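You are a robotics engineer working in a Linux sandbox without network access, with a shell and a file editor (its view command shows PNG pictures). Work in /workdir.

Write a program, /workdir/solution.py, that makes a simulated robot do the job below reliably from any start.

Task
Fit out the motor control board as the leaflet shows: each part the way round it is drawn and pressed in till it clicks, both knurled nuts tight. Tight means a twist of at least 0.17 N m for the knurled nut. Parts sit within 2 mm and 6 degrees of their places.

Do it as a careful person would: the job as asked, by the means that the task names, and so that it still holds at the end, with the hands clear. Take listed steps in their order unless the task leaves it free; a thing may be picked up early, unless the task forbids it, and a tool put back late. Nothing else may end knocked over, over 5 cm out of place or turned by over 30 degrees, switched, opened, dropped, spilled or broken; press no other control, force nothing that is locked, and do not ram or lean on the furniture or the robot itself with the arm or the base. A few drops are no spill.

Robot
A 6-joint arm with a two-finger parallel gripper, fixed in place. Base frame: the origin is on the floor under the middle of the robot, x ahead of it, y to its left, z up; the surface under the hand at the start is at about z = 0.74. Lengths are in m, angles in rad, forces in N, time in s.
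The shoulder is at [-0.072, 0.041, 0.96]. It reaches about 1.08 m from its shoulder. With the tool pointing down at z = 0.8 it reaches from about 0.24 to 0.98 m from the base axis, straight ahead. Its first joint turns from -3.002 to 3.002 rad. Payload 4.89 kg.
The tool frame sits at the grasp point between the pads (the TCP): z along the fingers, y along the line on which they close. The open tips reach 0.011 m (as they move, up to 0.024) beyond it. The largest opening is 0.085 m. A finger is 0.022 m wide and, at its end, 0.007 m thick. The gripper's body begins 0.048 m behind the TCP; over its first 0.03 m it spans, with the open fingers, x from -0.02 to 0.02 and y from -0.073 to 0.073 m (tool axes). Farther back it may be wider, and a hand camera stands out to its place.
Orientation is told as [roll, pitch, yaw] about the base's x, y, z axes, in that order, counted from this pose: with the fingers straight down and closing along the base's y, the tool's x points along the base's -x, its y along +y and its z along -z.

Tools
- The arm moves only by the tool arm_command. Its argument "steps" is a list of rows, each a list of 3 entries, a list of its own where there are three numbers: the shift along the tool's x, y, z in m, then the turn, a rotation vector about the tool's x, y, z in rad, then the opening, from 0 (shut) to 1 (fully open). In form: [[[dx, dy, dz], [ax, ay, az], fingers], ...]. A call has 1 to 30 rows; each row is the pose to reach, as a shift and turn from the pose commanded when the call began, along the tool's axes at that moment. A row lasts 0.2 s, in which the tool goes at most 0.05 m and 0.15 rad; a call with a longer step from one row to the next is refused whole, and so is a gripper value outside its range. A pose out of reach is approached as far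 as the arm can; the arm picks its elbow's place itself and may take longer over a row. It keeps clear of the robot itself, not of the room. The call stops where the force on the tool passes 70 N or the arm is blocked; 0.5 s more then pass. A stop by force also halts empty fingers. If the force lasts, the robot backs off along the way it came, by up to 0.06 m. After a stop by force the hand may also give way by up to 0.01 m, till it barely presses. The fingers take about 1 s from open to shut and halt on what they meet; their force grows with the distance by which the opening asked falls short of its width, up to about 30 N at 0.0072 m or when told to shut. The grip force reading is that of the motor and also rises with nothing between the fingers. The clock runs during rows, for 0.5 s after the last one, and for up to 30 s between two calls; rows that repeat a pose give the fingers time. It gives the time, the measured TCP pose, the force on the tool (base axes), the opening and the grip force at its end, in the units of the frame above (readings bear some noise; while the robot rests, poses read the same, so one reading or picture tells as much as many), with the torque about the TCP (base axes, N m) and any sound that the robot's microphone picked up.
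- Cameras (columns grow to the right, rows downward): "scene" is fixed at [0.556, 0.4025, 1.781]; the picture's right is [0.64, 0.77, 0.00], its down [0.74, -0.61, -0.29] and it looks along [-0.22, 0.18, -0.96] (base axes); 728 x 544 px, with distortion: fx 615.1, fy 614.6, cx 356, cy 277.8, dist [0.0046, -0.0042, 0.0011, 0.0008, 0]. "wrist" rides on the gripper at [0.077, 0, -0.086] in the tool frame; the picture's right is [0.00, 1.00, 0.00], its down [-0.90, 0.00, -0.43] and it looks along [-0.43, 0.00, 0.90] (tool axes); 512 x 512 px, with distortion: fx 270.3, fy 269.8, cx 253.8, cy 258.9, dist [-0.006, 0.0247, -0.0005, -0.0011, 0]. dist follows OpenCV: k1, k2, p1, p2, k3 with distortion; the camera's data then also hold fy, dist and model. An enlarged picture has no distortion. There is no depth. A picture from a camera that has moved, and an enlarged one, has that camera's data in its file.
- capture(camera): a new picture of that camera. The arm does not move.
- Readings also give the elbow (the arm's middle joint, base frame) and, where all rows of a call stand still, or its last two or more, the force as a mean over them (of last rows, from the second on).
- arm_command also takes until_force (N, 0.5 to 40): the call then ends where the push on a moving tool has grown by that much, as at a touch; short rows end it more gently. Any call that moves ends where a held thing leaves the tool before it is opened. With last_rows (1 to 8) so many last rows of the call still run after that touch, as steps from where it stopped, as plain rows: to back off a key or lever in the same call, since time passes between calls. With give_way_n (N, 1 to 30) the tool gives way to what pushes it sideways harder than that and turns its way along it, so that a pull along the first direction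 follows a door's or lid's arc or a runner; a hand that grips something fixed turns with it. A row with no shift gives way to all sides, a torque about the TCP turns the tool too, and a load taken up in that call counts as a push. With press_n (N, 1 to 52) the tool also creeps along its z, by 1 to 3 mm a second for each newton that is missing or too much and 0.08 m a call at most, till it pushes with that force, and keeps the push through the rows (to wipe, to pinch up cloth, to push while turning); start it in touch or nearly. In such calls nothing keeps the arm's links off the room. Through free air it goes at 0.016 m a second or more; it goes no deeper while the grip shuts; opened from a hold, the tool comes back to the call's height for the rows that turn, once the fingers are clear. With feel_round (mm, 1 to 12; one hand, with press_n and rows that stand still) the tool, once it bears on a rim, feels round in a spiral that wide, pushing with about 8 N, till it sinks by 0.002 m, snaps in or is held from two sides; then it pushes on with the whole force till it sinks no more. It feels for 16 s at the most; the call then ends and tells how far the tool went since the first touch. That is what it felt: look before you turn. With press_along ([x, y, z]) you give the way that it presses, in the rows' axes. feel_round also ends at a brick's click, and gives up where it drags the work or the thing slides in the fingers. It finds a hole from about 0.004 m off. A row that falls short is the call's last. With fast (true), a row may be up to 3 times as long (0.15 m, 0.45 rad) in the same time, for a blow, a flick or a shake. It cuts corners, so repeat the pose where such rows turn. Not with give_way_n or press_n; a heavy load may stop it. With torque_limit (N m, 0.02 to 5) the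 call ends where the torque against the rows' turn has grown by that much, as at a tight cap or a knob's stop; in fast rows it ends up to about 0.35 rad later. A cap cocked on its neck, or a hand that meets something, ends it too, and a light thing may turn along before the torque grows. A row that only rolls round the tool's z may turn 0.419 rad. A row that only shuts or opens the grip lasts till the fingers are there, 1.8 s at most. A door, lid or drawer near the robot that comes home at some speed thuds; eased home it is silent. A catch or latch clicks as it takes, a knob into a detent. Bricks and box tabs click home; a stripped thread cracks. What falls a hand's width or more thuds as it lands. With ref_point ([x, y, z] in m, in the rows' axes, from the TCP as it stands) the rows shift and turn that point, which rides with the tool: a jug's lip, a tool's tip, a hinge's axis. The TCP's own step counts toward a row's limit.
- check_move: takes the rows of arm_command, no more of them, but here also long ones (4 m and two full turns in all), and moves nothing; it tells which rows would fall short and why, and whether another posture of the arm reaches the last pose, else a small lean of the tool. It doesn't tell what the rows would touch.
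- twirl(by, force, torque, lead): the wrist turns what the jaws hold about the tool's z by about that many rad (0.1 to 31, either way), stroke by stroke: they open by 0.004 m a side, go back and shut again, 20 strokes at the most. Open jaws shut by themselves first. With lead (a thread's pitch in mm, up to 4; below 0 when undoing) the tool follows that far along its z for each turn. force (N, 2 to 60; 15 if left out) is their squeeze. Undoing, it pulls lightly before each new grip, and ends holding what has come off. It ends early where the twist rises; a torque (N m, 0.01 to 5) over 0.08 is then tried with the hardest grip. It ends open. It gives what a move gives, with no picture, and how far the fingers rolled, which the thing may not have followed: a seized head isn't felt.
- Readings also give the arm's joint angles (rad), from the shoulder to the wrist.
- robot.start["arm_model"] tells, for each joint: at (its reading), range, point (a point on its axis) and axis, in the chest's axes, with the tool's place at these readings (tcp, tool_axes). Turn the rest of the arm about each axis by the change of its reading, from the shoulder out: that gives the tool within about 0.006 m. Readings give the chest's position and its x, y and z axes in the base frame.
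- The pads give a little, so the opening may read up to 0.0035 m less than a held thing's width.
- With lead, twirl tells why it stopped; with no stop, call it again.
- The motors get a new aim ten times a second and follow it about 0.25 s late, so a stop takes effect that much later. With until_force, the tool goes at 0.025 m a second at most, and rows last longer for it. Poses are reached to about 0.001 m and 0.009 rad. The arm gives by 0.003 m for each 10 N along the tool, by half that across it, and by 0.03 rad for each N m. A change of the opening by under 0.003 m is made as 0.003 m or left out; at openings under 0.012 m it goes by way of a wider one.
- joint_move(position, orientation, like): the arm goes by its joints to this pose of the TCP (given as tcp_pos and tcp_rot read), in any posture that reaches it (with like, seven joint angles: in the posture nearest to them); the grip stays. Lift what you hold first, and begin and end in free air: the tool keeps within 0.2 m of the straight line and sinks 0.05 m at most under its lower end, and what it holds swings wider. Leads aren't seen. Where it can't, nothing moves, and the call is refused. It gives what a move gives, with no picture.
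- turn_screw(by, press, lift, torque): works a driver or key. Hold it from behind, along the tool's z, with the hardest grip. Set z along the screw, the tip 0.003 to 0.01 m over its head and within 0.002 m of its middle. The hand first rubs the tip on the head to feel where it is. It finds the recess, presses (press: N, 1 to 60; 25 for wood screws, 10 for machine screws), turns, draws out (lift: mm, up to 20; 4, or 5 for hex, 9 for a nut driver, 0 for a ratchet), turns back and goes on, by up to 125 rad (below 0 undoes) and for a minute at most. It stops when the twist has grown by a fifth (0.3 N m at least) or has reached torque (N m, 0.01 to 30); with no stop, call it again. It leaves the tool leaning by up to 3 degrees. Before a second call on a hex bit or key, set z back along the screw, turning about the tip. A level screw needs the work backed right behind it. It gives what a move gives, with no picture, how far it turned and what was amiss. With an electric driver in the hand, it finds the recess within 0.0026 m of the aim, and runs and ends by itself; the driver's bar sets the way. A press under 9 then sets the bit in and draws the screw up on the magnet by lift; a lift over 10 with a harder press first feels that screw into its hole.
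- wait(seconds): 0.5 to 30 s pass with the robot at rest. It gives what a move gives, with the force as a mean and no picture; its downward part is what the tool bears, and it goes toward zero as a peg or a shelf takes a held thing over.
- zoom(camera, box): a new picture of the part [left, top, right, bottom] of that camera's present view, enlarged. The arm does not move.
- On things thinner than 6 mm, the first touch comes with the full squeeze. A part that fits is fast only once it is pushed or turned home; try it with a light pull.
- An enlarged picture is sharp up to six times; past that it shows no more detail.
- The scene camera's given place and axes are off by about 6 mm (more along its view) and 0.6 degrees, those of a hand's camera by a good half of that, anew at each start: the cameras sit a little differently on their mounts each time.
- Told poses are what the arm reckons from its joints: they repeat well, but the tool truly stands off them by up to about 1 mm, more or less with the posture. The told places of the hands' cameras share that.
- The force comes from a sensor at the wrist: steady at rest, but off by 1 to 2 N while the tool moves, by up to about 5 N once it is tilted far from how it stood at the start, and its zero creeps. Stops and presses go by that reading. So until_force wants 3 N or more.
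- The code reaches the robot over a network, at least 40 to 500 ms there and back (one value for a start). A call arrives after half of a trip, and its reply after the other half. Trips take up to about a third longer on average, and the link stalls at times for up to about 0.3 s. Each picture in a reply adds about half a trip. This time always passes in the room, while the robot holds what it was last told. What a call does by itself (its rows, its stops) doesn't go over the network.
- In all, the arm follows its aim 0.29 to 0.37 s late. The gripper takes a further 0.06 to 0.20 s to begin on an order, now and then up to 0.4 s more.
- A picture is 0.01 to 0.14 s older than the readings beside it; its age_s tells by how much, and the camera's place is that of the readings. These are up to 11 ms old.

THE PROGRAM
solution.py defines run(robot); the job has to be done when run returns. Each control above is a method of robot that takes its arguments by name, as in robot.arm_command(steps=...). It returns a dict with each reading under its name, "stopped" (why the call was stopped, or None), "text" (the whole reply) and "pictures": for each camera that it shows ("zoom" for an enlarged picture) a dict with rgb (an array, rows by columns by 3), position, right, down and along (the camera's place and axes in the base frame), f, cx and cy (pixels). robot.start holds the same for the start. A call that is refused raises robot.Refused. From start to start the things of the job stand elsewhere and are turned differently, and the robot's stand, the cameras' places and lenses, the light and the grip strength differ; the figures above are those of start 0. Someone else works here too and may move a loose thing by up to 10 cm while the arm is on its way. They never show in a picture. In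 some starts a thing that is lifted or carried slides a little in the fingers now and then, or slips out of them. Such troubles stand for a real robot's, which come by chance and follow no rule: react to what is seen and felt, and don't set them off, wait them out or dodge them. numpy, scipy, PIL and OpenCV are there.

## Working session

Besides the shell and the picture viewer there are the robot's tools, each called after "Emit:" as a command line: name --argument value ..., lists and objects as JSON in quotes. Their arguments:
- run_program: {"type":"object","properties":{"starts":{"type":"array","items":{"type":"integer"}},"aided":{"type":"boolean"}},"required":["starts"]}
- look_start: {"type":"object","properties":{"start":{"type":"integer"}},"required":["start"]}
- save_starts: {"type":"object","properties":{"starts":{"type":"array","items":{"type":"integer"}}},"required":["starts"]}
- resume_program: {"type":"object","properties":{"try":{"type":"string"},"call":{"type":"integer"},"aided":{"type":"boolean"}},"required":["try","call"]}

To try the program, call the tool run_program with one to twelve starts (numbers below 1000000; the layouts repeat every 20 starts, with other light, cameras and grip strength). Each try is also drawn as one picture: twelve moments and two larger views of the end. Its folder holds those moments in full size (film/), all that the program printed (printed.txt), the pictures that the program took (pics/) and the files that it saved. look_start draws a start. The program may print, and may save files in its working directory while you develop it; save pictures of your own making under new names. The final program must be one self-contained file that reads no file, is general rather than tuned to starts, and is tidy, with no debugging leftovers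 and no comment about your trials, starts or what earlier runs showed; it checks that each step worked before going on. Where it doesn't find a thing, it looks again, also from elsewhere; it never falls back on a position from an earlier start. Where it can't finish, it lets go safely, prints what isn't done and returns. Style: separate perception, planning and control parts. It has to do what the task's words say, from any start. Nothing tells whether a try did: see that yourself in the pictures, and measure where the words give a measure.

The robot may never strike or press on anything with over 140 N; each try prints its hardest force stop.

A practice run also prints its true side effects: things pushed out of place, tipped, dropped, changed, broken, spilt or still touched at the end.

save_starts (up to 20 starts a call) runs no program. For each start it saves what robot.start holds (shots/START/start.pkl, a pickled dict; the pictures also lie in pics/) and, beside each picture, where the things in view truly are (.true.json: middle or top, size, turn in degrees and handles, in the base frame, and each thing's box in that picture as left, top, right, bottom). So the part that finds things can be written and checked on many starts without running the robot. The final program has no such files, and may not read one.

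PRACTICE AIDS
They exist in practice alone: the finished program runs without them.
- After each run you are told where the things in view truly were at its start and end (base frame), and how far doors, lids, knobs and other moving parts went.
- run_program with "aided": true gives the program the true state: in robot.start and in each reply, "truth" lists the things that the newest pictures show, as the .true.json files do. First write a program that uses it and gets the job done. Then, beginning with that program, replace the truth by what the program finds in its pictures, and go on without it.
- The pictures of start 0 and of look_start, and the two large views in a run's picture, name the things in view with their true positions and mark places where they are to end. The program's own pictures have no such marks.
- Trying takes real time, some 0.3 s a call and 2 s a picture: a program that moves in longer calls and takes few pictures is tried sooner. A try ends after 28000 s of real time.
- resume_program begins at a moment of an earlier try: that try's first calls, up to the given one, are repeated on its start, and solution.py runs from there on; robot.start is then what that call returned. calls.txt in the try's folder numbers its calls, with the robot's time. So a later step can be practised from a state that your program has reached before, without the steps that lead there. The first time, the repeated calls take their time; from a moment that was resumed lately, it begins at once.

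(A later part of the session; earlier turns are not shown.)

View /tmp/a.png

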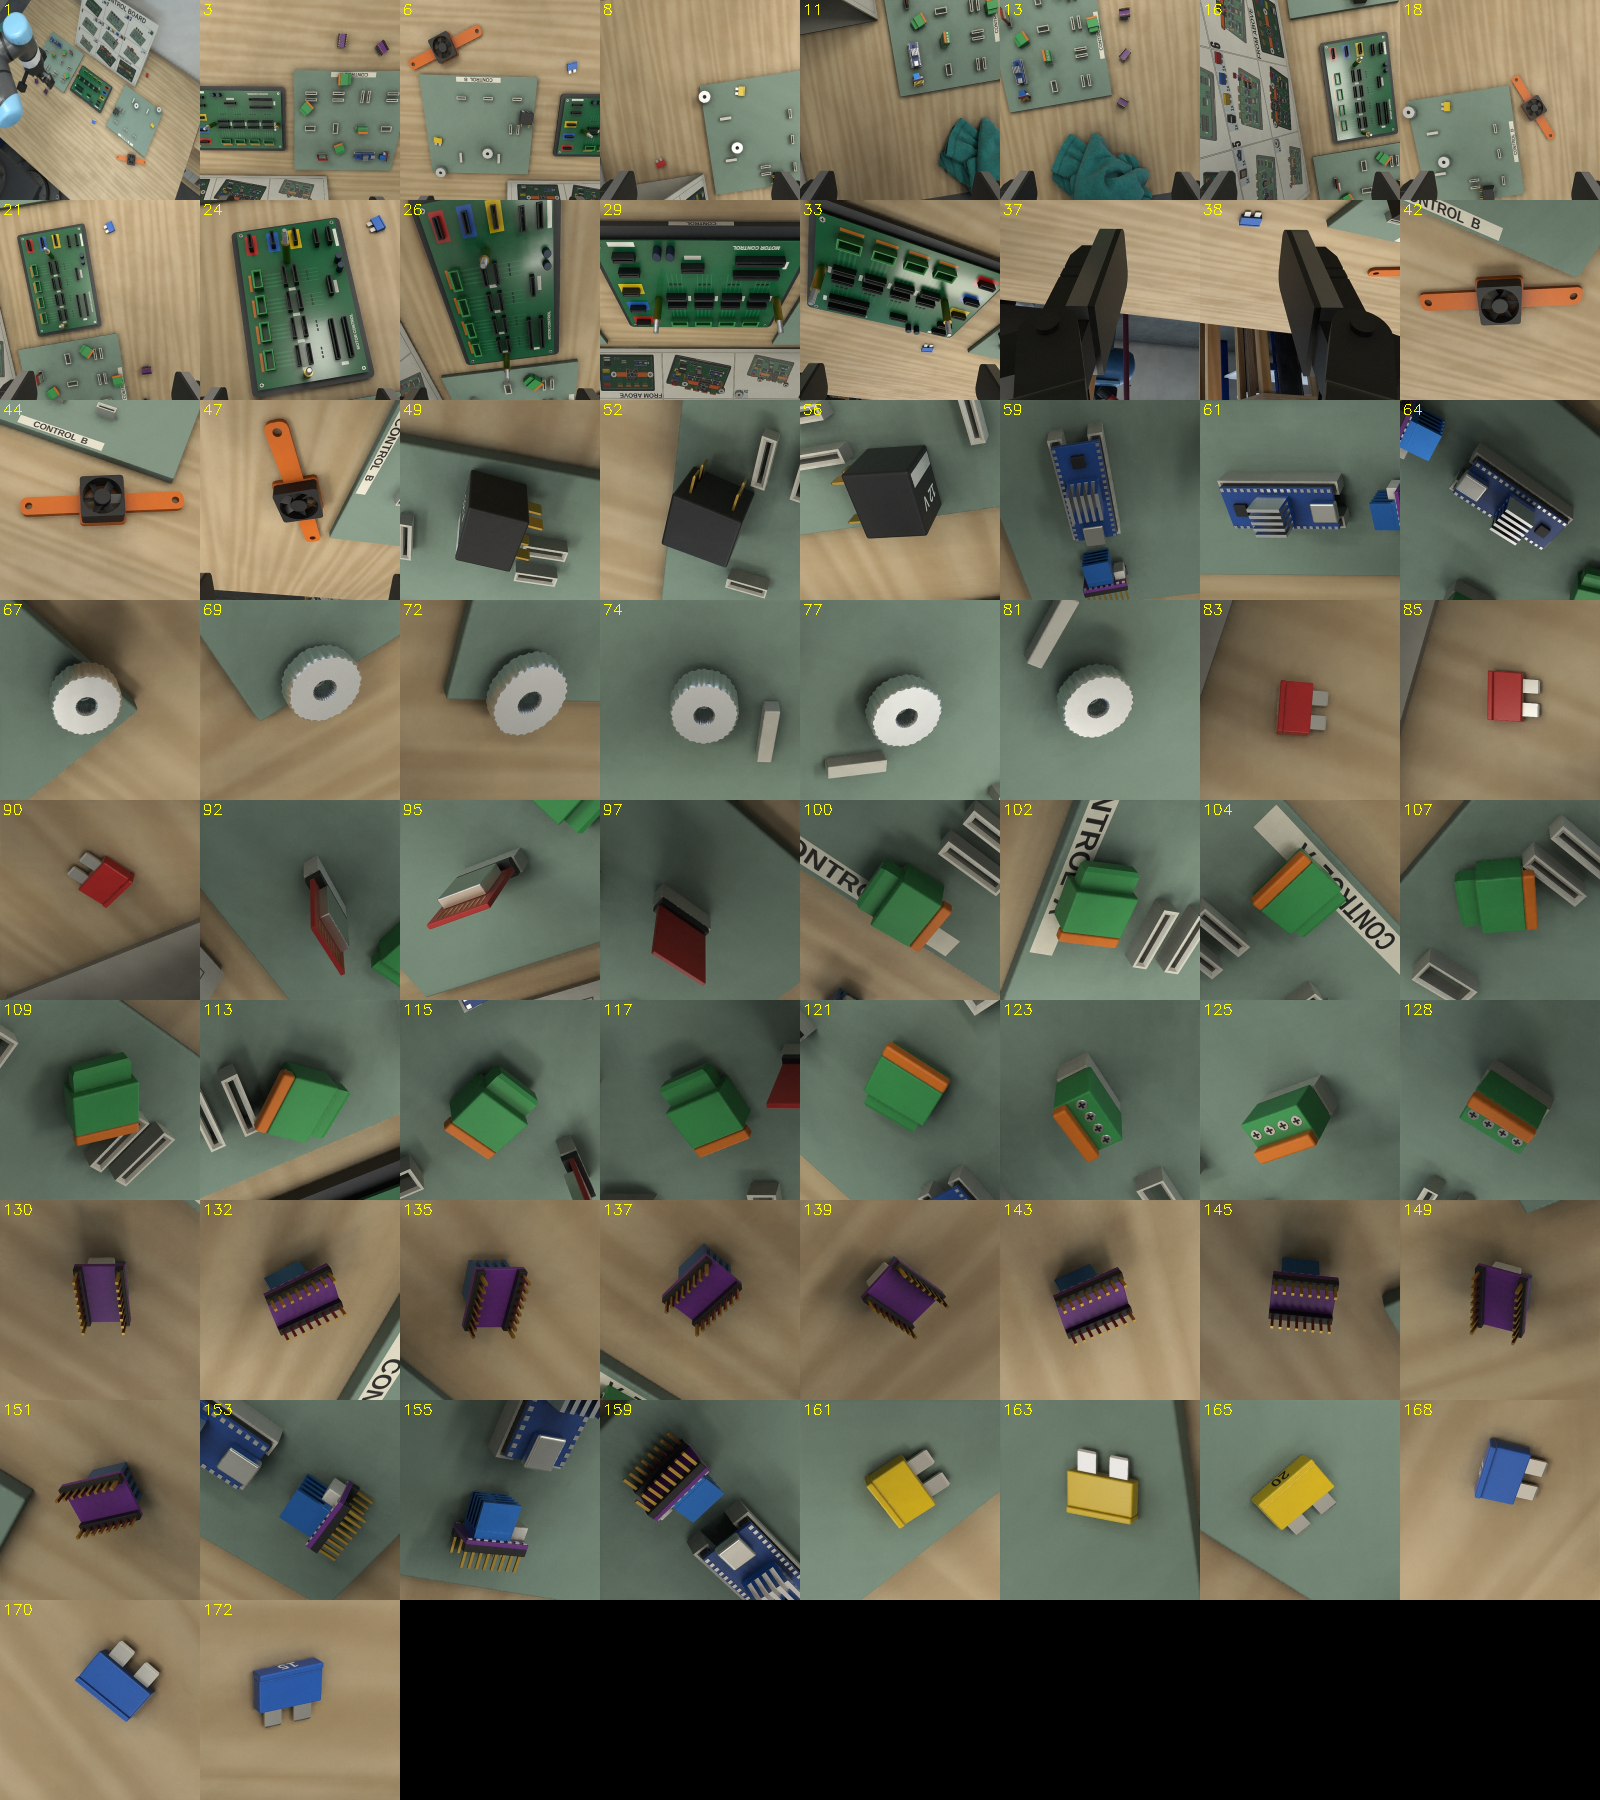

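```bash
cd /workdir/dev; cat p8_survey.py p5_space.py
```

```text
class Survey:
    """Finds the fixtures and the loose parts, and keeps the world up to date."""
    ABOVE_ALL = 0.29

    def __init__(self, arm, eyes, world):
        self.arm, self.eyes, self.world = arm, eyes, world
        self.shots, self.map = [], None

    def find_fixtures(self):
        world = self.world
        self._glimpse()
        for margin in (0.15, 0.17, 0.25):
            self._fly_over(margin)
            self.eyes.gains = balance([shot.rgb for shot in self.shots])
            self._place_fixtures(BOARD, *MATS, LEAFLET)
            if len(world.fixtures) == 4 and not self._unseen(0.1).any():
                break
        if BOARD not in world.fixtures or LEAFLET not in world.fixtures:
            raise Trouble("the board and its leaflet were not found")
        self._calibrate()
        self._place_fixtures(*MATS, LEAFLET)

    def find_fixtures_again(self):
        self.world.board.doubt, self.shots = 0.0, []
        self._fly_over(0.17)
        self._place_fixtures(BOARD, *MATS, LEAFLET)

    def _glimpse(self):
        """Finds board and mats roughly with the scene camera, swinging the arm aside if it hides them."""
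        start = self.arm.tool
        for swing in (-35, 35, -70, 70, None):
            view = self.eyes.scene()
            self.map = TableMap([view], view.on_plane(view.centre, self.world.table), 0.75, self.world.table)
            self._fit_fixtures(BOARD, *MATS)
            if BOARD in self.world.fixtures:
                return
            if swing is None:
                raise Trouble("the board was not found")
            with suppress(Trouble):
                aside = pose(p=SHOULDER_POINT) @ pose(rot(EZ * swing * DEG)) @ pose(p=-SHOULDER_POINT) @ start
                self.arm.travel(Space(self.world, headroom=self.ABOVE_ALL), aside)

    def _fit_fixtures(self, *kinds):
        world = self.world
        for kind in kinds:
            self.map.expect(world.known(*[world.fixtures.get(other) for other in kinds[kinds.index(kind):]]))
            allowed = self.map.distance(world.board.T[:3, 3]) < 0.28 if kind is LEAFLET else True
            fit = self.map.find_fixture(kind, allowed)
            if fit:
                world.fixtures[kind] = Thing(kind, fit.T, (kind is LEAFLET) * (8 if fit.edges > 0.8 else 25) * MM)
        self.map.expect(world.known())

    def _place_fixtures(self, *kinds):
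        world = self.world
        self.map = TableMap([self.eyes.view(shot) for shot in self.shots], world.board.T[:3, 3], 0.72, world.table)
        self._fit_fixtures(*kinds)
        world.clutter = self.map.boxes(self.map.clutter() & ~self.map.near(self._work_things(), 0.02), 0.07)

    def _work_things(self):
        return [thing for kind, thing in self.world.fixtures.items() if kind is not LEAFLET]

    def _unseen(self, margin):
        """The cells round the work that no shot has shown from above."""
        cells = self.map.near(self._work_things(), margin) & (self.map.distance(SHOULDER_POINT) < 1.08)
        for shot in self.shots:
            view = View(shot.rgb, shot.tool @ self.eyes.mount, *shot.lens)
            cells &= ~view.shows(self.map.points, 12) | (self.map.distance(view.eye) > 0.33)
        return cells

    def _fly_over(self, margin):
        """Takes shots from high up till the table round the work is covered."""
        centres = self.map.near(self._work_things(), margin - 0.09)
        headroom = 0.1 if LEAFLET in self.world.fixtures else self.ABOVE_ALL
        for _ in range(24):
            gain = ndimage.uniform_filter(self._unseen(margin) * 1.0, int(0.32 / self.map.PITCH), mode="constant")
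            gain *= centres * (1 - 0.6 * self.map.distance(self.arm.tool[:3, 3]).clip(0, 1))
            if gain.max() < 0.008:
                return
            point = self.map.points[self.map.peaks(gain, 0, 1)[0]]
            centres &= self.map.distance(point) > 0.06
            self.shots += self.eyes.look(point, 0.21, 0.42, lean=5, headroom=headroom)

    def _calibrate(self):
        eyes, arm, world = self.eyes, self.arm, self.world
        boards = eyes.look(apply(world.board.T, 0.02 * EZ), 0.115, 0.25, 4, lean=25)
        if len(boards) < 2:
            raise Trouble("the board cannot be looked at closely")
        arm.set_gap(0.05)
        arm.rest()
        pads = [eyes.shoot(apply(arm.tool, [0, s * (arm.gap / 2 + 3 * MM), finger_tip(arm.gap) - 18 * MM]), 28 * MM)
                for s in (-1, 1)]
        eyes.mount, world.board.T = calibrate(MOUNT, world.board.T, [eyes.view(shot) for shot in boards],
                                              [eyes.view(shot) for shot in pads], arm.gap)
        world.table = world.board.T[2, 3]
        arm.set_gap(FULL_GAP)

    def find_parts(self, kinds, margins=(0.16, 0.16, 0.3)):
        """Looks for the missing parts of these kinds, each time afresh and farther out."""
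        for margin in margins:
            if not set(kinds) & set(self.world.missing()):
                return
            if not self.shots:
                self._fly_over(margin)
                self._place_fixtures()
            self.shots = []
            allowed = self.map.near(self._work_things(), margin) & ~self.map.clutter()
            self._follow_hints(self.map, kinds, allowed & self._fence_table() if margin > 0.16 else allowed)

    def _fence_table(self):
        """Reckons with tall furniture beyond the table's edge; returns the cells that lie well within it."""
        beyond = self.map.beyond()
        self.world.clutter += self.map.boxes(beyond & (self.map.distance(SHOULDER_POINT) > 0.55), self.ABOVE_ALL)
        return ~ndimage.binary_dilation(beyond, np.ones((19, 19)))

    def look_again(self, thing):
        """Finds anew a part that may not lie as it was thought to."""
        self.world.loose.remove(thing)
        if not self.inspect(thing.middle, [thing.kind], [thing.T]):
            self.find_near(thing.middle, thing.kind)

    def find_near(self, point, kind):
        """Looks for a part that was last at this point, from near by at first."""
        world = self.world
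        for reach, distance, lean in ((0.06, 0.24, 5), (0.14, 0.32, 5), (0.14, 0.32, 22)):
            if kind not in world.missing():
                return
            reach += kind.shape.radius
            shots = self.eyes.look(np.r_[point[:2], world.table + 0.01], reach, distance, 1 if reach < 0.1 else 2, lean)
            if shots:
                table = TableMap([self.eyes.view(shot) for shot in shots], point, reach + 0.1, world.table)
                self._follow_hints(table, [kind], table.distance(point) < reach)
        self.find_parts([kind], (0.16, 0.3))

    def _follow_hints(self, table, kinds, allowed):
        """Inspects the places where a map shows the colours of missing parts."""
        world = self.world
        table.expect(world.known())
        behind = apply(inv(world.fixtures[LEAFLET].T), table.points)[..., 1]
        allowed = allowed & table.table_top() & (behind < (WALL - 15) * MM)
        for kind in sorted(kinds, key=lambda kind: -kind.shape.area):
            misses = 0
            while kind in world.missing() and misses < 3:
                point = table.hint(kind, allowed)
                if point is None:
                    break
                alike = [other for other in world.missing() if (other is BRIDGE) == (kind is BRIDGE)]
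                thing = self.inspect(point, alike)
                if thing is None:
                    misses += 1
                    allowed &= table.distance(point) > 0.8 * kind.shape.radius
                elif np.linalg.norm(thing.middle - point) < 10 * MM:
                    allowed &= table.distance(point) > 10 * MM
                table.expect(world.known())

    def inspect(self, point, kinds, hunches=()):
        """Looks closely at a point; the part that lies there is added to the world and returned."""
        world, shots = self.world, []
        radius = max(kind.shape.radius for kind in kinds) + 16 * MM
        for count in (3, 2):
            shots = self.eyes.look(point, radius, 0.19 if radius < 0.05 else 0.24, count, taken=shots) + shots[:1]
            views = [self.eyes.view(shot, world.known()) for shot in shots]
            if sum(strange_area(view, point) for view in views) <= 60 * MM ** 2 * len(views):
                note("nothing at", point)
                return None
            found = identify(kinds, views, point, world.table, hunches)
            note("inspect", point, len(shots), found and (found[0].name, found[1]))
            if found:
                return world.add(found[0], found[1].T)
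        return None

    def review_board(self):
        """Looks at the plugged parts from several sides; returns, by number, the poses of those that are not home."""
        world, amiss = self.world, {}
        for side in (-1, 1):
            shots = self.eyes.look(apply(world.board.T, np.array([45 * side, 0, SEAT]) * MM), 0.075, 0.22, 3)
            views = [steadied(self.eyes.view(shot, world.known()), world.board.T) for shot in shots]
            for number, place in world.seated.items():
                kind, seat = PLACES[number][0], world.board.T @ place
                if len(views) > 1 and side * place[0, 3] > 0 and kind not in (BRIDGE, NUT):
                    fit = fit_mounted(kind, seat, [view.amid(world.known(number)) for view in views])
                    note('review', number, kind.name, fit, (inv(seat) @ fit.T)[:3, 3], str(rotvec((inv(seat) @ fit.T)[:3, :3]) / DEG))
                    askew = angle_between(fit.T, seat) > 5 * DEG or distance_between(fit.T, seat) > 1.8 * MM
                    if fit.shown > 0.7 and (askew or fit.edges < 0.45):
                        amiss[number] = fit.T
        return amiss

    def free_spots(self):
        """Points on bare table in easy reach where a part can be turned over, the handiest first."""
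        table, world = self.map, self.world
        table.expect(world.known())
        bare = table.table_top() & ~table.clutter() & (table.strange() < 0.5) & ~table.near(world.fixtures.values(), 0)
        room = ndimage.distance_transform_edt(bare) * table.PITCH
        merit = 3 * np.minimum(room, 0.09) - 0.3 * table.distance(world.board.T[:3, 3])
        merit -= np.maximum(np.abs(table.distance(SHOULDER_POINT) - 0.56) - 0.08, 0)
        cells = table.peaks(np.where(room > 0.035, merit, -np.inf), 0.055, 10)
        return [np.r_[table.points[cell][:2], world.table] for cell in cells if room[cell] > 0.035]


# ======================================================================================
# Planning: the arm's reach, what is in its way, and how to take and turn a part.
# ======================================================================================

SHOULDER_POINT = np.array([0.06, 0.0, 0.96])
UPPER_ARM, FOREARM, SIDE_OFFSET, WRIST_OFFSET, HAND_LENGTH = 0.425, 0.392, 0.134, 0.1, 0.242
JOINT_LOW = np.array([-2.9, -1.6, -0.2, -1.1, 0.3, -3.0])
JOINT_HIGH = np.array([2.9, 1.9, 2.8, 4.7, 2.85, 3.0])
FULL_GAP = 0.0852
MOUNT = pose(rot(EY * -0.4453) @ rot(EZ * np.pi / 2), (0.077, 0, -0.087))


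def arm_posture(tools):
    """For each tool pose: the joint angles, boxes round wrist and forearm, and how far the arm is from its limits."""
    x, y, z = tools[:, :3, :3].transpose(2, 0, 1)
    wrist = tools[:, :3, 3] - HAND_LENGTH * z
    w = wrist - SHOULDER_POINT
    radius = np.maximum(np.hypot(w[:, 0], w[:, 1]), 0.15)
    pan = np.arctan2(w[:, 1], w[:, 0]) - np.arcsin(SIDE_OFFSET / radius)
    out = np.c_[np.cos(pan), np.sin(pan), 0 * pan]
    side = np.cross(EZ, out)
    pitch = np.arctan2(-np.sum(z * out, 1), -z[:, 2])
    link = out * np.cos(pitch)[:, None] - EZ * np.sin(pitch)[:, None]
    u = np.sqrt(radius ** 2 - SIDE_OFFSET ** 2) - WRIST_OFFSET * np.cos(pitch)
    v = w[:, 2] + WRIST_OFFSET * np.sin(pitch)
    bend = np.arccos(np.clip((u * u + v * v - UPPER_ARM ** 2 - FOREARM ** 2) / (2 * UPPER_ARM * FOREARM), -1, 1))
    lift = np.arctan2(u, v) - np.arctan2(FOREARM * np.sin(bend), UPPER_ARM + FOREARM * np.cos(bend))
    joints = np.c_[pan, lift, bend, lift + bend - pitch, np.arccos(np.clip(np.sum(z * side, 1), -1, 1)),
                   np.arctan2(np.sum(link * y, 1), -np.sum(link * x, 1))]

    fore = out * np.sin(lift + bend)[:, None] + EZ * np.cos(lift + bend)[:, None]
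    knuckle = wrist - WRIST_OFFSET * link
    boxes = Boxes(np.stack([wrist - 0.05 * link, knuckle - 0.09 * side, knuckle - 0.127 * side - 0.2 * fore], 1),
                  np.stack([np.stack([a, b, np.cross(a, b)], -1)
                            for a, b in ((link, z), (side, link), (fore, side))], 1),
                  np.array([[0.115, 0.052, 0.052], [0.105, 0.052, 0.052], [0.2, 0.055, 0.055]]))
    camera = tools[:, None, :3, 3] + 0.08 * x[:, None] - 0.102 * z[:, None]
    limits = [boxes.distance(camera)[:, 1:].min(1) - 0.02, radius - 0.25, u - 0.2,
              UPPER_ARM + FOREARM - 4 * MM - np.hypot(u, v),
              0.1 * np.minimum(joints - JOINT_LOW, JOINT_HIGH - joints).min(1)]
    return joints, boxes, np.min(limits, 0)


class Boxes:
    """Oriented boxes: centres (..., n, 3), axes (..., n, 3, 3) and half sizes (n, 3)."""

    def __init__(self, centre, axes, half):
        self.centre, self.axes, self.half = centre, axes, half

    @staticmethod
    def of(bounds, grow=0.0):
        bounds = np.asarray(bounds, float).reshape(-1, 2, 3)
        return Boxes(bounds.mean(1), np.tile(np.eye(3), (len(bounds), 1, 1)), np.ptp(bounds, axis=1) / 2 + grow)

    def __add__(self, other):
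        return Boxes(np.concatenate([self.centre, other.centre], -2), np.concatenate([self.axes, other.axes], -3),
                     np.concatenate([self.half, other.half]))

    def __getitem__(self, which):
        return Boxes(self.centre[..., which, :], self.axes[..., which, :, :], self.half[which])

    def at(self, T):
        R = T[..., None, :3, :3]
        return Boxes((R @ self.centre[..., None])[..., 0] + T[..., None, :3, 3], R @ self.axes, self.half)

    def extent(self):
        return (np.abs(self.axes) @ self.half[..., None])[..., 0]

    def lowest(self):
        return (self.centre - self.extent())[..., 2].min(-1)

    def distance(self, point):
        local = ((point - self.centre)[..., None, :] @ self.axes)[..., 0, :]
        return np.linalg.norm(np.maximum(np.abs(local) - self.half, 0), axis=-1)

    def cut(self, start, ends):
        """Whether the line from start to each of the ends passes through a box."""
        origin = ((start - self.centre)[:, None] @ self.axes)[:, 0]
        step = np.einsum("ki,nij->knj", ends - start, self.axes) + 1e-12
        a, b = (-self.half - origin) / step, (self.half - origin) / step
        return np.any(np.minimum(a, b).max(-1).clip(0) < np.maximum(a, b).min(-1).clip(None, 1), -1)

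    def clearance(self, fixed, most):
        """For each of k placings of these boxes the gap to the fixed boxes, up to the most of interest."""
        gap = np.full(len(self.centre), float(most))
        reach = self.extent() + most
        low, high = (self.centre - reach).min((0, 1)), (self.centre + reach).max((0, 1))
        extent = fixed.extent()
        near = np.all((fixed.centre + extent > low) & (fixed.centre - extent < high), 1)
        fixed, extent = fixed[near], extent[near]
        close = True
        for axis in range(3):
            apart = np.abs(self.centre[..., axis, None] - fixed.centre[:, axis])
            close = close & (apart < reach[..., axis, None] + extent[:, axis])
        k, i, j = np.nonzero(close)
        A = self.axes[k, i].transpose(0, 2, 1)
        R, t = A @ fixed.axes[j], A @ (fixed.centre[j] - self.centre[k, i])[..., None]
        S, a, b = np.abs(R), self.half[i][:, :, None], fixed.half[j][:, None, :]
        p, q = [1, 2, 0], [2, 0, 1]
        crossed = (np.abs(t[:, q] * R[:, p] - t[:, p] * R[:, q]) - a[:, p] * S[:, q] - a[:, q] * S[:, p]
                   - b[..., p] * S[..., q] - b[..., q] * S[..., p] - 1e-6) / np.sqrt(np.maximum(1 - R * R, 1e-6))
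        faces = np.maximum(np.abs(t[..., 0]) - a[..., 0] - (S * b).sum(2),
                           np.abs((t * R).sum(1)) - b[:, 0] - (S * a).sum(1))
        np.minimum.at(gap, k, np.maximum(faces.max(1), np.where(S < 0.9999, crossed, -1).max((1, 2))))
        return gap


def finger_boxes(gap, narrowest=None):
    """The pads and their backs over a stroke from gap to narrowest, in the tool's frame."""
    inner = gap if narrowest is None else narrowest
    g, tip = gap / MM / 2, finger_tip(np.clip(0.0114, inner, gap)) / MM
    boxes = Boxes.of([])
    for s in (-1, 1):
        boxes += Boxes.of(np.array([[-11, s * inner / MM / 2, tip - 39], [11, s * (g + 8), tip],
                                    [-7.5, s * g, tip - 40], [7.5, s * (g + 14), tip - 6]]) * MM)
        boxes += Boxes(np.array([[0, s * (g + 16.2), tip - 28]]) * MM, rot(EX * s * 0.378)[None],
                       np.array([[7.5, 6, 21]]) * MM)
    return boxes


def mouth_box(gap):
    """The room between the pads."""
    return Boxes.of([[-11 * MM, -gap / 2, finger_tip(gap) - 39 * MM], [11 * MM, gap / 2, finger_tip(gap)]])


def palm_boxes(gap):
    """The links, the gripper's body and the camera, with some room to spare."""
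    g, tip = gap / MM / 2, finger_tip(gap) / MM
    wide = max(g + 32, 63)
    return Boxes.of(np.array([
        [-15, -g - 32, tip - 61], [15, g + 32, tip - 37], [-22, -wide, -102], [22, wide, tip - 58],
        [-41, -45, -190], [41, 45, -94], [-46, -46, -295], [46, 46, -150], [-41, -45, -100], [41, 45, -80],
        [-59, -21, -125], [-30, 21, -80], [30, -17, -124], [101, 17, -80]]) * MM)


def hand_boxes(gap, narrowest=None):
    return finger_boxes(gap, narrowest) + palm_boxes(gap)


def leaflet_boxes():
    """The tent with the stand behind it, and the wall beyond."""
    slope = rot(EX * -np.arctan2(138, 265))
    face = Boxes.of(np.array([[-210, 0, -120], [210, 150, 300]]) * MM).at(pose(slope))
    return face + Boxes.of(np.array([[-210, 138, 0], [210, WALL, 265],
                                     [-1500, WALL, 0], [1500, WALL + 500, 1000]]) * MM)


class Space:
    """What the arm has to keep clear of."""

    def __init__(self, world, without=(), headroom=0.0):
        self.floor = world.table + headroom
        self.boxes = sum((thing.boxes() for thing in world.things(*without)), world.clutter)

    def room(self, tools, hand, most=10 * MM, strain=3):
        """The gap round hand and arm at each tool pose; negative where they collide or cannot reach.

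        Being near the arm's limits counts as a gap of strain times the distance from them.
        """
        tools = np.reshape(tools, (-1, 4, 4))
        _, arm, slack = arm_posture(tools)
        gap = np.minimum(strain * (slack + 2 * MM) - 6 * MM, most)
        reached = np.flatnonzero(gap > -0.01)
        for part in np.array_split(reached, len(reached) // 100 + 1) if len(reached) else ():
            boxes = hand.at(tools[part]) + Boxes(arm.centre[part], arm.axes[part], arm.half)
            gap[part] = np.min([gap[part], boxes.lowest() - self.floor, boxes.clearance(self.boxes, most)], 0)
        return gap


def swing_and_spin(T):
    """A tool's orientation as a lean (rotation vector) after a spin about the vertical."""
    swing = turn_onto(-EZ, T[:3, 2])
    return rotvec(swing), yaw_of(swing.T @ T[:3, :3] @ DOWN)


def line(A, B, step=0.04, turn=0.12):
    """Poses on the straight way from A to B, without A."""
    spin = rotvec(B[:3, :3] @ A[:3, :3].T)
    n = int(np.ceil(max(distance_between(A, B) / step, np.linalg.norm(spin) / turn, 0.5)))
    return [pose(rot(spin * s) @ A[:3, :3], A[:3, 3] + s * (B - A)[:3, 3]) for s in np.arange(1, n + 1) / n]


def leg(A, B):
    """Poses from A to B that spin the hand the way round that its last joint allows."""
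    (lean_a, spin_a), (lean_b, spin_b) = swing_and_spin(A), swing_and_spin(B)
    joints = arm_posture(np.array([A, B]))[0]
    wanted = np.diff(joints[:, 0] - joints[:, 5])[0]
    spin = wanted + (spin_b - spin_a - wanted + np.pi) % (2 * np.pi) - np.pi
    turn = abs(spin) + np.linalg.norm(lean_b - lean_a)
    n = 3 * int(np.ceil(max(distance_between(A, B) / 0.045, turn / 0.14, 0.5)))
    return [pose(rot(lean_a + s * (lean_b - lean_a)) @ rot(EZ * (spin_a + s * spin)) @ DOWN,
                 A[:3, 3] + s * (B - A)[:3, 3]) for s in np.arange(1, n + 1) / n]


def detours(A, B, floor):
    """Lists of poses to pass on the way from A to B, the simplest first."""
    def raised(T, height, inward=0.0, upright=False):
        p = T[:3, 3] - inward * unit((T[:3, 3] - SHOULDER_POINT) * [1, 1, 0])
        R = rot(EZ * swing_and_spin(T)[1]) @ DOWN if upright else T[:3, :3]
        return pose(R, [p[0], p[1], max(p[2], floor + height)])

    yield []
    for inward, height in itertools.product((0, 0.06, 0.15), (0.08, 0.12, 0.17, 0.25)):
        a, b = raised(A, height, inward), raised(B, height, inward)
        yield from ([a], [b], [a, b], [raised(A, 0.1), a, b, raised(B, 0.1)])
    for inward, height in itertools.product((0.1, 0.2, 0.3), (0.14, 0.25)):
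        a, b = raised(A, height, inward, True), raised(B, height, inward, True)
        middle = raised(shifted(A, (B - A)[:3, 3] / 2), height, inward, True)
        yield from ([middle], [a, b], [raised(A, 0.1), a, b, raised(B, 0.1)],
                    [raised(A, height, inward), a, middle, b, raised(B, height, inward)])
    random = np.random.default_rng(0)
    for _ in range(150):
        a, b = (shifted(raised(T, 0.12, 0.08), random.uniform(-1, 1, 3) * [0.12, 0.12, 0.05]) for T in (A, B))
        yield [raised(A, random.uniform(0.05, 0.1)), a, raised(a, 0.15, 0.1, True),
               raised(b, 0.15, 0.1, True), b, raised(B, random.uniform(0.05, 0.1))]


def plan_way(space, A, B, hand, margin=12 * MM):
    """A list of poses, one for each row, that leads from A to B without touching anything.

    Near the two ends it need not keep more room than they have.
    """
    def room(poses):
        return space.room(poses, hand, margin, 30)

    ends = room([A, B]) - 1 * MM
    for vias in detours(A, B, space.floor):
        stops = [A] + vias + [B]
        if np.any(room(stops) < min(ends.min(), 0)):
            continue
        legs = [leg(a, b) for a, b in zip(stops, stops[1:]) if not np.allclose(a, b)] or [[B] * 3]
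        poses = np.concatenate(legs)
        away = [np.linalg.norm((poses - T)[:, :3, 3] * [1, 1, 0.15], axis=1)
                + 0.1 * np.linalg.norm((poses - T)[:, :3, :3], axis=(1, 2)) for T in (A, B)]
        needed = np.minimum(ends[0] + 0.1 * away[0], ends[1] + 0.1 * away[1]).clip(None, margin - 1 * MM)
        jumps = np.abs(np.diff(arm_posture(poses)[0], axis=0)) > 0.5
        if not jumps.any() and all(np.all(room(poses[k::4]) >= needed[k::4]) for k in range(min(4, len(poses)))):
            return [T for poses in legs for T in poses[2::3] + poses[-1:]]
    return None


def plan_look(space, mount, tool, point, distance, taken, leans, frame, hand):
    """A tool pose from which the hand camera sees a point, from another side than the views taken.

    leans are the wanted angles of the sight from the vertical; frame is how far the point may lie from the
    middle of the part of the picture that the fingers leave free.
    """
    sights = np.array([rot(EZ * a) @ rot(EY * lean * DEG) @ -EZ
                       for lean in {*leans, 5, 20, 47} for a in np.arange(0, 360, 90 if lean < 10 else 20) * DEG])
    turns = np.array([rot(EZ * a) @ rot(EY * -pitch * DEG) @ DOWN
                      for a in swing_and_spin(tool)[1] + np.arange(0, 360, 20) * DEG
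                      for pitch in (-35, -18, 0, 15, 30, 45)])
    lean = np.arccos(-sights[:, 2])
    cost = 2 * np.abs(lean[:, None] - np.array(leans) * DEG).min(1)
    for eye in taken:
        cost += 3 * np.maximum(55 * DEG - np.arccos(np.clip(sights @ unit(point - eye), -1, 1)), 0)
    cost += 3 * space.boxes.cut(point + 4 * MM * EZ, point - distance * sights)
    seen = np.einsum("si,tij->stj", sights, turns @ mount[:3, :3])
    x, y = seen[..., 0] / seen[..., 2], seen[..., 1] / seen[..., 2]
    y = y + 0.3
    framed = (np.abs(x) < np.where(y < 0.3, frame, 0.1)) & (np.abs(y) < np.minimum(frame, 0.36))
    s, t = np.nonzero((seen[..., 2] > 0) & framed)
    turned = np.arccos(np.clip((np.sum(turns * tool[:3, :3], (1, 2)) - 1) / 2, -1, 1))
    cost = cost[s] + 0.25 * turned[t] + 0.3 * np.hypot(x, y)[s, t]
    for farther in (1, 1.2, 1.5):
        tools = np.tile(np.eye(4), (len(s), 1, 1))
        tools[:, :3, :3] = turns[t]
        tools[:, :3, 3] = point - farther * distance * sights[s] - turns[t] @ mount[:3, 3]
        order = np.argsort(cost + np.linalg.norm(tools[:, :3, 3] - tool[:3, 3], axis=1))
        for part in np.array_split(order, len(order) // 60 + 1):
            free = space.room(tools[part], hand, 20 * MM) > 18 * MM
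            if free.any():
                return tools[part[free.argmax()]]
    return None


@cache
def hand_shape(gap):
    """The fingers and the front of the gripper, as what they hide from the hand camera."""
    boxes, solids = finger_boxes(gap)[[1, 2, 4, 5]] + palm_boxes(gap)[[1, 4]], []
    g, tip = gap / MM / 2, finger_tip(gap) / MM
    boxes += Boxes.of([np.array([[-14, s * (g - 4), tip - 63], [14, s * (g + 32), tip - 37]]) * MM for s in (-1, 1)])
    for centre, axes, half in zip(boxes.centre / MM, boxes.axes, boxes.half / MM):
        faces = block(0, 0, *(2 * half[:2]), -half[2], half[2], BLACK).faces
        solids.append(Solid([(q @ axes.T + centre, m, bevel) for q, m, bevel in faces]))
    return Shape(solids)
```

```bash
cd /workdir/dev; cat p6_grasp.py; cat p0_head.py | sed -n 1,80p
```

```text
STAND_OFF, LIFT, HOVER = 55 * MM, 40 * MM, 55 * MM
STEEPEST = 62 * DEG
AS_IT_LIES, TIPPED = 3, 4


@dataclass
class Goal:
    """Where a part may be put: into a fixture, or on the table with a direction of its own pointing down.

    turns_left counts the set-downs that are still needed after this one; it is -1 for the part's place.
    """
    turns_left: int
    fixture: Thing = None
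    T: np.ndarray = None
    down: tuple = None


@dataclass
class Move:
    """How to take a part and where to put it. hold is the tool's pose in the part's frame."""
    hold: np.ndarray
    width: float
    opening: float
    back: np.ndarray
    goal: Goal
    cost: float


def lean_of(tools):
    return np.arccos(np.clip(-tools[..., 2, 2], -1, 1))


def crowding(gap):
    """The cost of having so little room."""
    return 0.25 * np.maximum(4 - gap / MM, 0) + 0.05 * np.maximum(8 - gap / MM, 0) + np.where(gap < 0.5 * MM, np.inf, 0)


def opened(width, spare):
    """An opening that is wider than a part by some spare, and that the jaws go to directly."""
    return max(width + spare, 12.5 * MM)


def all_pairs(a, b):
    return (grid.ravel() for grid in np.meshgrid(a, b))


def holds_on(shape, grip, T):
    """Tool poses in the part's frame that put the pads on a grip from above, their costs, and the grip's width."""
    low, high = np.array(grip.low) * MM, np.array(grip.high) * MM
    middle, size = (low + high) / 2, high - low
    closing, u, v = np.roll(np.eye(3), -grip.axis, 0)
    spin = pose(rot(EZ * grip.spin))
    up, floor = (T @ spin)[2, :3], np.min(shape.corners @ T[2, :3]) + 0.7 * MM
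    rise = unit(up - closing * (up @ closing))
    width, face = size @ closing, (size @ u) * (size @ v) / MM ** 2
    share = (np.arange(7) - 3) / 7
    patch = middle + (share[:, None, None] * size * u + share[:, None] * size * v).reshape(-1, 3)
    step = 1 * MM if min(size @ u, size @ v) < 6 * MM else 2 * MM
    deep, aside = all_pairs(np.arange(-8 * MM, 15 * MM, step), np.arange(-14 * MM, 15 * MM, 2 * step))
    holds, costs = [np.zeros((0, 4, 4))], [np.zeros(0)]
    for angle, y in itertools.product(np.arange(0, 360, 5) * DEG, (closing, -closing)):
        z = u * np.cos(angle) + v * np.sin(angle)
        x = np.cross(y, z)
        if up @ z > -np.cos(STEEPEST):
            continue
        tips = middle + np.outer(deep, z) + np.outer(aside, x)
        under = floor - (tips @ up - 11 * MM * abs(x @ up))
        tips += np.outer(under * (under > 0) * (under < step), rise)
        inside = np.minimum((tips @ z)[:, None] - patch @ z, 11 * MM - np.abs((tips @ x)[:, None] - patch @ x))
        covered = np.clip(inside / (1.5 * MM), 0, 1).mean(1)
        good = covered * face > min(grip.least, 0.3 * face)
        holds.append(np.tile(pose(np.c_[x, y, z]), (good.sum(), 1, 1)))
        holds[-1][:, :3, 3] = tips[good] - finger_tip(width) * z
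        costs.append((grip.cost + 20 / (8 + covered * face) + 0.6 * (1 - covered) + 0.02 * np.abs(aside) / MM)[good])
    holds, costs = np.concatenate(holds), np.concatenate(costs)
    if len(holds):
        bounds = shape.boxes[:, :, grip.axis]
        proud = (bounds[:, 0] < low[grip.axis] - 0.4 * MM) | (bounds[:, 1] > high[grip.axis] + 0.4 * MM)
        fingers = finger_boxes(width + 8 * MM, width)[[0, 1, 3, 4]].at(holds)
        free = palm_boxes(width)[:1].at(holds).clearance(Boxes.of(shape.boxes), 1 * MM) > 0
        free &= fingers.clearance(Boxes.of(shape.boxes[proud]), 2 * MM) > (1.4 if grip.least > 3 else 0.7) * MM
        holds, costs = holds[free], costs[free]
    return spin @ holds, costs, width


@cache
def skin(shape):
    """Points spread evenly over a shape's faces."""
    spacing = max(0.9 * MM, shape.radius / 45)
    points = []
    for a, b, c, d in shape.quads:
        s, t = (np.linspace(0, 1, 2 + int(np.linalg.norm(side) / spacing)) for side in (b - a, d - a))
        near, far = a + np.outer(s, b - a), d + np.outer(s, c - d)
        points.append((near + t[:, None, None] * (far - near)).reshape(-1, 3))
    points = np.concatenate(points)
    return points[np.unique(np.round(points / spacing), axis=0, return_index=True)[1]]


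def pinches(kind, T):
    """Batches of (holds, costs, width) that squeeze a part level from any side; those across its core hold best."""
    shape = kind.shape
    points, core = apply(T, skin(shape)), apply(T, kind.core)
    offsets, heights = all_pairs(np.linspace(-0.8, 0.8, 11) * shape.radius, np.array([0.8, 2.5, 5, 9]) * MM)
    for yaw in np.arange(0, 180, 6) * DEG:
        across, y = rot(EZ * yaw).T[:2]
        along, wide = (points - core) @ across, points @ y
        batches = {}
        for lean in np.arange(-55, 56, 11) * DEG:
            z = across * np.sin(lean) - EZ * np.cos(lean)
            x = np.cross(y, z)
            tips = core + np.outer(offsets, across) + x * 11 * MM * np.sign(x[2]) * min(abs(lean) / 0.4, 1)
            tips[:, 2] = points[:, 2].min() + heights + 11 * MM * abs(x[2])
            inside = np.minimum((tips @ z)[:, None] - points @ z, 11 * MM - np.abs((tips @ x)[:, None] - points @ x))
            for tip, depth in zip(tips, inside):
                between = np.flatnonzero(depth > -0.5 * MM)
                if depth.max() < 1.5 * MM:
                    continue
                low, high = wide[between].min(), wide[between].max()
                a, b = (points[between[np.abs(wide[between] - face) < 0.4 * MM]].mean(0) for face in (low, high))
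                skew = np.linalg.norm(np.cross(b - a, y)) / (high - low + 1e-6)
                if skew < 1 and 3 * MM < high - low < 70 * MM:
                    width = np.ceil((high - low) / MM) * MM
                    p = tip + y * ((low + high) / 2 - tip @ y) - finger_tip(width) * z
                    off_core = abs(np.average(along[between], weights=depth[between] + 0.5 * MM)) / width
                    cost = 2 * skew + (6 * MM / depth.max()) ** 2 + 20 * off_core
                    batches.setdefault(width, []).extend((pose(np.c_[s * x, s * y, z], p), cost) for s in (-1, 1))
        for width, rows in batches.items():
            holds = inv(T) @ np.array([tool for tool, _ in rows])
            hand = hand_boxes(width + 10 * MM, width + 4 * MM)
            free = hand.at(holds).clearance(Boxes.of(shape.boxes), 1 * MM) > -0.1 * MM
            if free.any():
                yield holds[free], np.array([cost for _, cost in rows])[free] + 3, width


def rest_pose(shape, down, spot, yaw):
    R = rot(EZ * yaw) @ turn_onto(unit(down), -EZ)
    middle = R @ shape.middle
    return pose(R, spot - [middle[0], middle[1], (shape.corners @ R.T)[:, 2].min()])


def awkwardness(tools):
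    """The cost of leaning the hand."""
    lean = lean_of(tools)
    return 0.7 * lean ** 2 + 3 * np.maximum(lean - 50 * DEG, 0) + np.where(lean > STEEPEST + 0.01, np.inf, 0)


class MovePlanner:
    """Finds the next move that brings one part nearer to its place on the board."""

    def __init__(self, world, thing, place, shunned=()):
        self.kind, self.spots, self.start, self.shunned = thing.kind, world.spots, thing.T, shunned
        self.space = Space(world, [thing])
        self.prospects = {}
        kind = self.kind
        self.rests = [Goal(left, down=down) for down, left in kind.rests]
        seats = [Goal(-1, world.board, world.board.T @ place @ twin) for twin in kind.twins]
        for holder in world.holders(kind):
            if distance_between(holder.T, thing.T) > 4 * MM:
                seats += [Goal(0, holder, holder.T @ twin) for twin in HALF_TURN]
        others = sum((other.boxes() for other in world.loose if other is not thing), Boxes.of([]))
        part = Boxes.of(kind.shape.boxes)
        self.goals = self.rests + [goal for goal in seats if part.at(goal.T[None]).clearance(others, 2 * MM) > MM]

    def plan(self):
        """The best move by one of the part's own grips, or None. Holds like the shunned ones are avoided."""
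        return self._best(self.start, self.goals, self._grips(self.start), True)

    def relocate(self):
        """A move by any hold that takes the part to a free spot, as it lies or tipped so that it falls over."""
        down = -self.start[2, :3]
        sides = [unit(np.cross(down, axis)) for axis in np.eye(3)[np.argsort(np.abs(down))[:2]]]
        goals = [Goal(AS_IT_LIES, down=down)]
        goals += [Goal(TIPPED, down=rot(s * side * 50 * DEG) @ down) for side in sides for s in (-1, 1)]
        return self._best(self.start, goals, [*self._grips(self.start), *pinches(self.kind, self.start)], True)

    def _grips(self, T):
        return [holds_on(self.kind.shape, grip, T) for grip in self.kind.grips]

    def put_away(self, hold, width):
        """A goal on the table at which the part can be let go as it is held now, or None."""
        hand, down = hand_boxes(opened(width, 8 * MM), width), hold[:3, 2]
        for goal in sorted(self.rests, key=lambda goal: self._end_costs(goal, hold[None], hand)[0]):
            if np.isfinite(self._end_costs(goal, hold[None], hand)[0]):
                for _, T in self._free_poses(goal, hold, width):
                    return Goal(goal.turns_left, T=T)
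        for drop in np.array([0, 4, 10, 20]) * MM:
            for _, T in self._free_poses(Goal(TIPPED, down=down), hold, width, drop):
                return Goal(TIPPED, T=T)
        return None

    def _end_costs(self, goal, holds, hand):
        if goal.fixture:
            tools = goal.T @ holds
            lean, camera_low = lean_of(tools), np.maximum(-tools[:, 2, 0], 0)
            steepness = unit((holds @ MOUNT)[:, :3, 3] - self.kind.shape.middle)[:, 2]
            costs = (1.5 * lean + (2 if goal.turns_left < 0 else 6) * camera_low
                     + 15 * np.maximum(steepness - np.cos(32 * DEG), 0))
            costs = np.where((lean <= self.kind.lean) & (steepness < np.cos(20 * DEG)), costs, np.inf)
        else:
            tools = rest_pose(self.kind.shape, goal.down, np.zeros(3), 0) @ holds
            costs = awkwardness(tools) + crowding(hand.at(tools).lowest())
        return costs + 6 * (1 + goal.turns_left)

    def _options(self, T, goals, grips):
        """Batches of (costs, holds, width, opening, goal), with the costs that are known without looking round."""
        for holds, costs, width in grips:
            hand = hand_boxes(opened(width, 5 * MM), width)
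            keep = hand.at(T @ holds).lowest() > self.space.floor + 0.5 * MM
            holds, costs = holds[keep], costs[keep]
            costs = costs + awkwardness(T @ holds) + 1.5 * np.abs((T @ holds)[:, 2, 1])
            for other in self.shunned:
                costs += 2.5 * (np.sum((T @ holds)[:, :3, :3] * other[:3, :3], (1, 2)) > 2.9)
            for goal in goals:
                total = costs + self._end_costs(goal, holds, hand)
                order = np.argsort(total)[:np.isfinite(total).sum()]
                for part in np.array_split(order, len(order) // 120 + 1) if len(order) else ():
                    for spare, tight in ((10 * MM, 0), (6 * MM, 0.5), (3.5 * MM, 1.2)):
                        yield total[part] + tight, holds[part], width, opened(width, spare), goal

    def _best(self, T, goals, grips, look_ahead):
        best = None
        for costs, holds, width, opening, goal in sorted(self._options(T, goals, grips), key=lambda row: row[0][0]):
            limit = np.inf if best is None else best.cost - (0.15 if look_ahead else 2)
            if costs[0] > limit:
                break
            checks = [(T, hand_boxes(opening, width) + mouth_box(width), True)]
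            if goal.fixture:
                release = hand_boxes(opened(width, 5 * MM), width)
                checks += [(shifted(goal.T, up * EZ), release, up == 0) for up in (0, 10 * MM, 25 * MM, HOVER)]
            for where, boxes, counts in checks:
                alive = costs < limit
                if alive.any():
                    extra = crowding(self.space.room(where @ holds[alive], boxes, 8 * MM))
                    costs[alive] += (extra + 3 * self._hidden(where, holds[alive]) if counts
                                     else np.where(np.isinf(extra), np.inf, 0))
            for i in np.argsort(costs)[:3]:
                back = self._way_in(T @ holds[i], width, opening) if costs[i] < limit else None
                end = back is not None and (self._settle(goal, holds[i], width) if look_ahead else goal)
                if end:
                    best = Move(holds[i], width, opening, back, end, costs[i])
                    break
        return best

    def _hidden(self, T, holds):
        """Whether something stands between the part at T and the hand camera."""
        return self.space.boxes.cut(apply(T, self.kind.shape.middle), (T @ holds @ MOUNT)[:, :3, 3])

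    def _way_in(self, tool, width, opening):
        """The direction from which the hand can come to a pose; None if it cannot, or cannot lift from there."""
        outward = unit((tool[:3, 3] - SHOULDER_POINT) * [1, 1, 0])
        ways = [EZ, unit(EZ - tool[:3, 2]), -tool[:3, 2], unit(EZ - 0.6 * outward)]
        steps = np.array([3, 7, 13, 22, LIFT / MM, STAND_OFF / MM]) * MM
        hand = hand_boxes(opening)
        room = [np.min(self.space.room([shifted(tool, way * s) for s in steps], hand) - 0.1 * steps) for way in ways]
        way = int(np.argmax(np.minimum(room, 2 * MM) - 0.2 * MM * np.arange(len(ways))))
        lifted = self.space.room([shifted(tool, EZ * s) for s in steps[:-1]], hand_boxes(width))
        return ways[way] if room[way] >= 0 and lifted.min() >= 0 else None

    def _settle(self, goal, hold, width):
        """The goal with a pose from which the part's next move takes it further, or None."""
        if goal.turns_left < 0:
            return goal
        poses = [(None, goal.T)] if goal.fixture else itertools.islice(self._free_poses(goal, hold, width), 8)
        for key, T in poses:
            key = id(goal), key
            if key not in self.prospects:
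                nearer = [other for other in self.goals if other.turns_left < goal.turns_left]
                self.prospects[key] = goal.turns_left == TIPPED or self._best(T, nearer, self._grips(T), False)
            if self.prospects[key]:
                return Goal(goal.turns_left, goal.fixture, T)
        return None

    def _free_poses(self, goal, hold, width, drop=0.0):
        """Numbered poses at free spots in which the part can be let go."""
        shape, hand = self.kind.shape, hand_boxes(opened(width, 8 * MM), width)
        for n, spot in enumerate(self.spots):
            rests = np.array([rest_pose(shape, goal.down, spot + drop * EZ, yaw * DEG) for yaw in range(0, 360, 30)])
            tools = rests @ hold
            free = self.space.room(tools, hand) > 0.5 * MM
            free &= self.space.room([shifted(tool, LIFT * EZ) for tool in tools], hand, 25 * MM) > 20 * MM
            free &= Boxes.of(shape.boxes).at(rests).clearance(self.space.boxes, 40 * MM) > 30 * MM
            outward = unit((spot - SHOULDER_POINT) * [1, 1, 0])
            for k in sorted(np.flatnonzero(free), key=lambda k: -abs(tools[k, :3, 1] @ outward))[:4]:
                yield (n, k), rests[k]
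"""Fit out the motor control board as its leaflet shows.

The file has five parts: geometry helpers, shape models, perception, planning and control.
Lengths are in metres, except in the model tables, which are in millimetres.
"""
import itertools
from contextlib import suppress
from dataclasses import dataclass
from functools import cache, cached_property

import cv2
import numpy as np
from scipy import ndimage
from scipy.optimize import least_squares
from scipy.spatial.transform import Rotation

MM = 1e-3
DEG = np.pi / 180
EX, EY, EZ = np.eye(3)
DOWN = np.diag([-1.0, 1.0, -1.0])
TABLE_HEIGHT = 0.74


# ======================================================================================
# Geometry helpers. A pose is a 4 x 4 matrix.
# ======================================================================================

def unit(v):
    v = np.asarray(v, float)
    return v / np.maximum(np.linalg.norm(v, axis=-1, keepdims=True), 1e-12)


def rot(vector):
    return cv2.Rodrigues(np.asarray(vector, float).reshape(3, 1))[0]


def rotvec(R):
    return Rotation.from_matrix(R).as_rotvec()


def pose(R=None, p=(0, 0, 0)):
    T = np.eye(4)
    if R is not None:
        T[:3, :3] = R
    T[:3, 3] = p
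    return T


def inv(T):
    return pose(T[:3, :3].T, -T[:3, :3].T @ T[:3, 3])


def apply(T, points):
    return np.asarray(points) @ T[:3, :3].T + T[:3, 3]


def shifted(T, by):
    return pose(T[:3, :3], T[:3, 3] + by)


def flat_pose(p, yaw):
    return pose(rot(EZ * yaw), p)


def yaw_of(T):
    return np.arctan2(T[1, 0], T[0, 0])


def angle_between(A, B):
    return np.arccos(np.clip((np.sum(A[:3, :3] * B[:3, :3]) - 1) / 2, -1, 1))


def distance_between(A, B):
    return np.linalg.norm(A[:3, 3] - B[:3, 3])


def turn_onto(a, b):
    """The smallest rotation that takes direction a onto direction b."""
    axis = np.cross(a, b)
    if np.linalg.norm(axis) < 1e-9:
```

```bash
cd /workdir; cat runs/031_start115/printed.txt; sed -n 630,645p runs/031_start115/calls.txt; ls runs/031_start115/pics | sort -n | awk -F_ '$1>600 && $1<700' | grep png | tr '\n' ' '; ls runs; ls dev
```

```text
Trouble with the motor driver: the part has shifted.
Trouble with the terminal block: the jaws did not close on the part.
Trouble with the terminal block: the part slipped from the fingers.
Stopped, since no terminal block is to be found.
Not fitted: terminal block, radio card, processor card, yellow fuse, blue fuse, red fuse, relay, fan bridge, knurled nut, knurled nut.
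630 1321.6 s zoom
631 1323.8 s arm_command
632 1326.3 s arm_command
633 1326.5 s zoom
634 1331.0 s arm_command
635 1331.2 s zoom
636 1333.8 s arm_command
637 1335.7 s arm_command
638 1338.6 s arm_command
639 1338.8 s zoom
640 1345.4 s arm_command
641 1348.1 s arm_command
642 1349.8 s arm_command
643 1350.0 s zoom
644 1351.8 s arm_command
645 1352.0 s zoom
604_zoom.png 606_zoom.png 608_zoom.png 610_zoom.png 612_zoom.png 614_zoom.png 617_zoom.png 619_zoom.png 621_zoom.png 625_zoom.png 627_zoom.png 639_zoom.png 641_zoom.png 645_zoom.png 647_zoom.png 657_zoom.png 659_zoom.png 664_zoom.png 666_zoom.png 669_zoom.png 686_zoom.png 689_zoom.png 691_zoom.png 695_zoom.png 699_zoom.png 002_start0
003_start4
004_start4
005_start0
005_start1
005_start9
006_start11
006_start6
006_start9
007_start1
008_start16
009_start0
009_start12
009_start15
009_start16
009_start19
009_start2
009_start4
009_start5
009_start7
009_start8
010_start0
010_start16
010_start5
010_start9
011_start0
011_start16
011_start4
011_start5
011_start7
011_start9
012_start9
013_start16
013_start5
013_start7
013_start9
014_start1
014_start10
014_start11
014_start12
014_start13
014_start14
014_start15
014_start17
014_start2
014_start3
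014_start6
014_start8
015_start7
015_start9
016_start1
016_start4
016_start7
016_start9
017_start1
017_start10
017_start4
017_start7
018_start0
019_start9
020_start0
020_start11
020_start14
020_start16
020_start17
020_start6
020_start8
020_start9
021_start20
021_start22
021_start23
021_start25
021_start29
021_start31
021_start32
021_start33
021_start35
021_start36
021_start38
021_start39
022_start41
022_start42
022_start44
022_start46
022_start47
022_start48
022_start49
022_start50
022_start54
022_start55
022_start57
022_start58
023_start47
023_start49
023_start58
023_start59
023_start60
023_start63
023_start65
023_start72
023_start73
024_start71
024_start76
024_start81
024_start82
024_start84
024_start86
024_start88
024_start90
024_start94
024_start95
025_start100
025_start101
025_start102
025_start103
025_start104
025_start105
025_start106
025_start107
025_start108
025_start109
026_start102
027_start102
028_start104
028_start3
029_start3
029_start9
030_start3
030_start9
031_start110
031_start111
031_start112
031_start113
031_start114
031_start115
031_start116
031_start117
031_start118
031_start119
base.txt
board.pkl
board2.pkl
boot0.pkl
boot1.pkl
cal.pkl
d.py
dbg.py
e.py
embed.py
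embedded.pkl
endv.py
epi.pkl
fake.py
final.py
final_v1.py
final_v2.py
fr.py
he.pkl
lab.pkl
mk.sh
nv.py
old1
old2
old3
old4
p0_head.py
p1_shapes.py
p2_models.py
p3_colour.py
p3_fit.py
p4_cal.py
p4_held.py
p4_map.py
p4_search.py
p5_space.py
p6_grasp.py
p6_old.txt
p7_arm.py
p8_survey.py
p9_hand.py
pa_job.py
pal.pkl
parts.pkl
pb_run.py
pics.py
short.sed
st.py
st2.py
t_board.py
t_board2.py
t_body.py
t_boot.py
t_cal.py
t_col.py
t_colour0.py
t_dev.py
t_epi.py
t_epi2.py
t_epi3.py
t_f.py
t_f2.py
t_far.py
t_he.py
t_hold.py
t_holder.py
t_lab.py
t_leaf.py
t_leaf0.py
t_m.py
t_m2.py
t_map.py
t_mc.py
t_pal.py
t_parts.py
t_pinch.py
t_plan.py
t_plan2.py
t_sc.py
t_search.py
t_slide.py
t_tune.py
t_why.py
t_world.py
u.py
x1.py
x2.py
x3.py
x4.py
x5.py
x6.py
x7.py
x8.py
x9.py
x_base.py
xa.py
xb.py
xf.py
xn.py
xr.py
```

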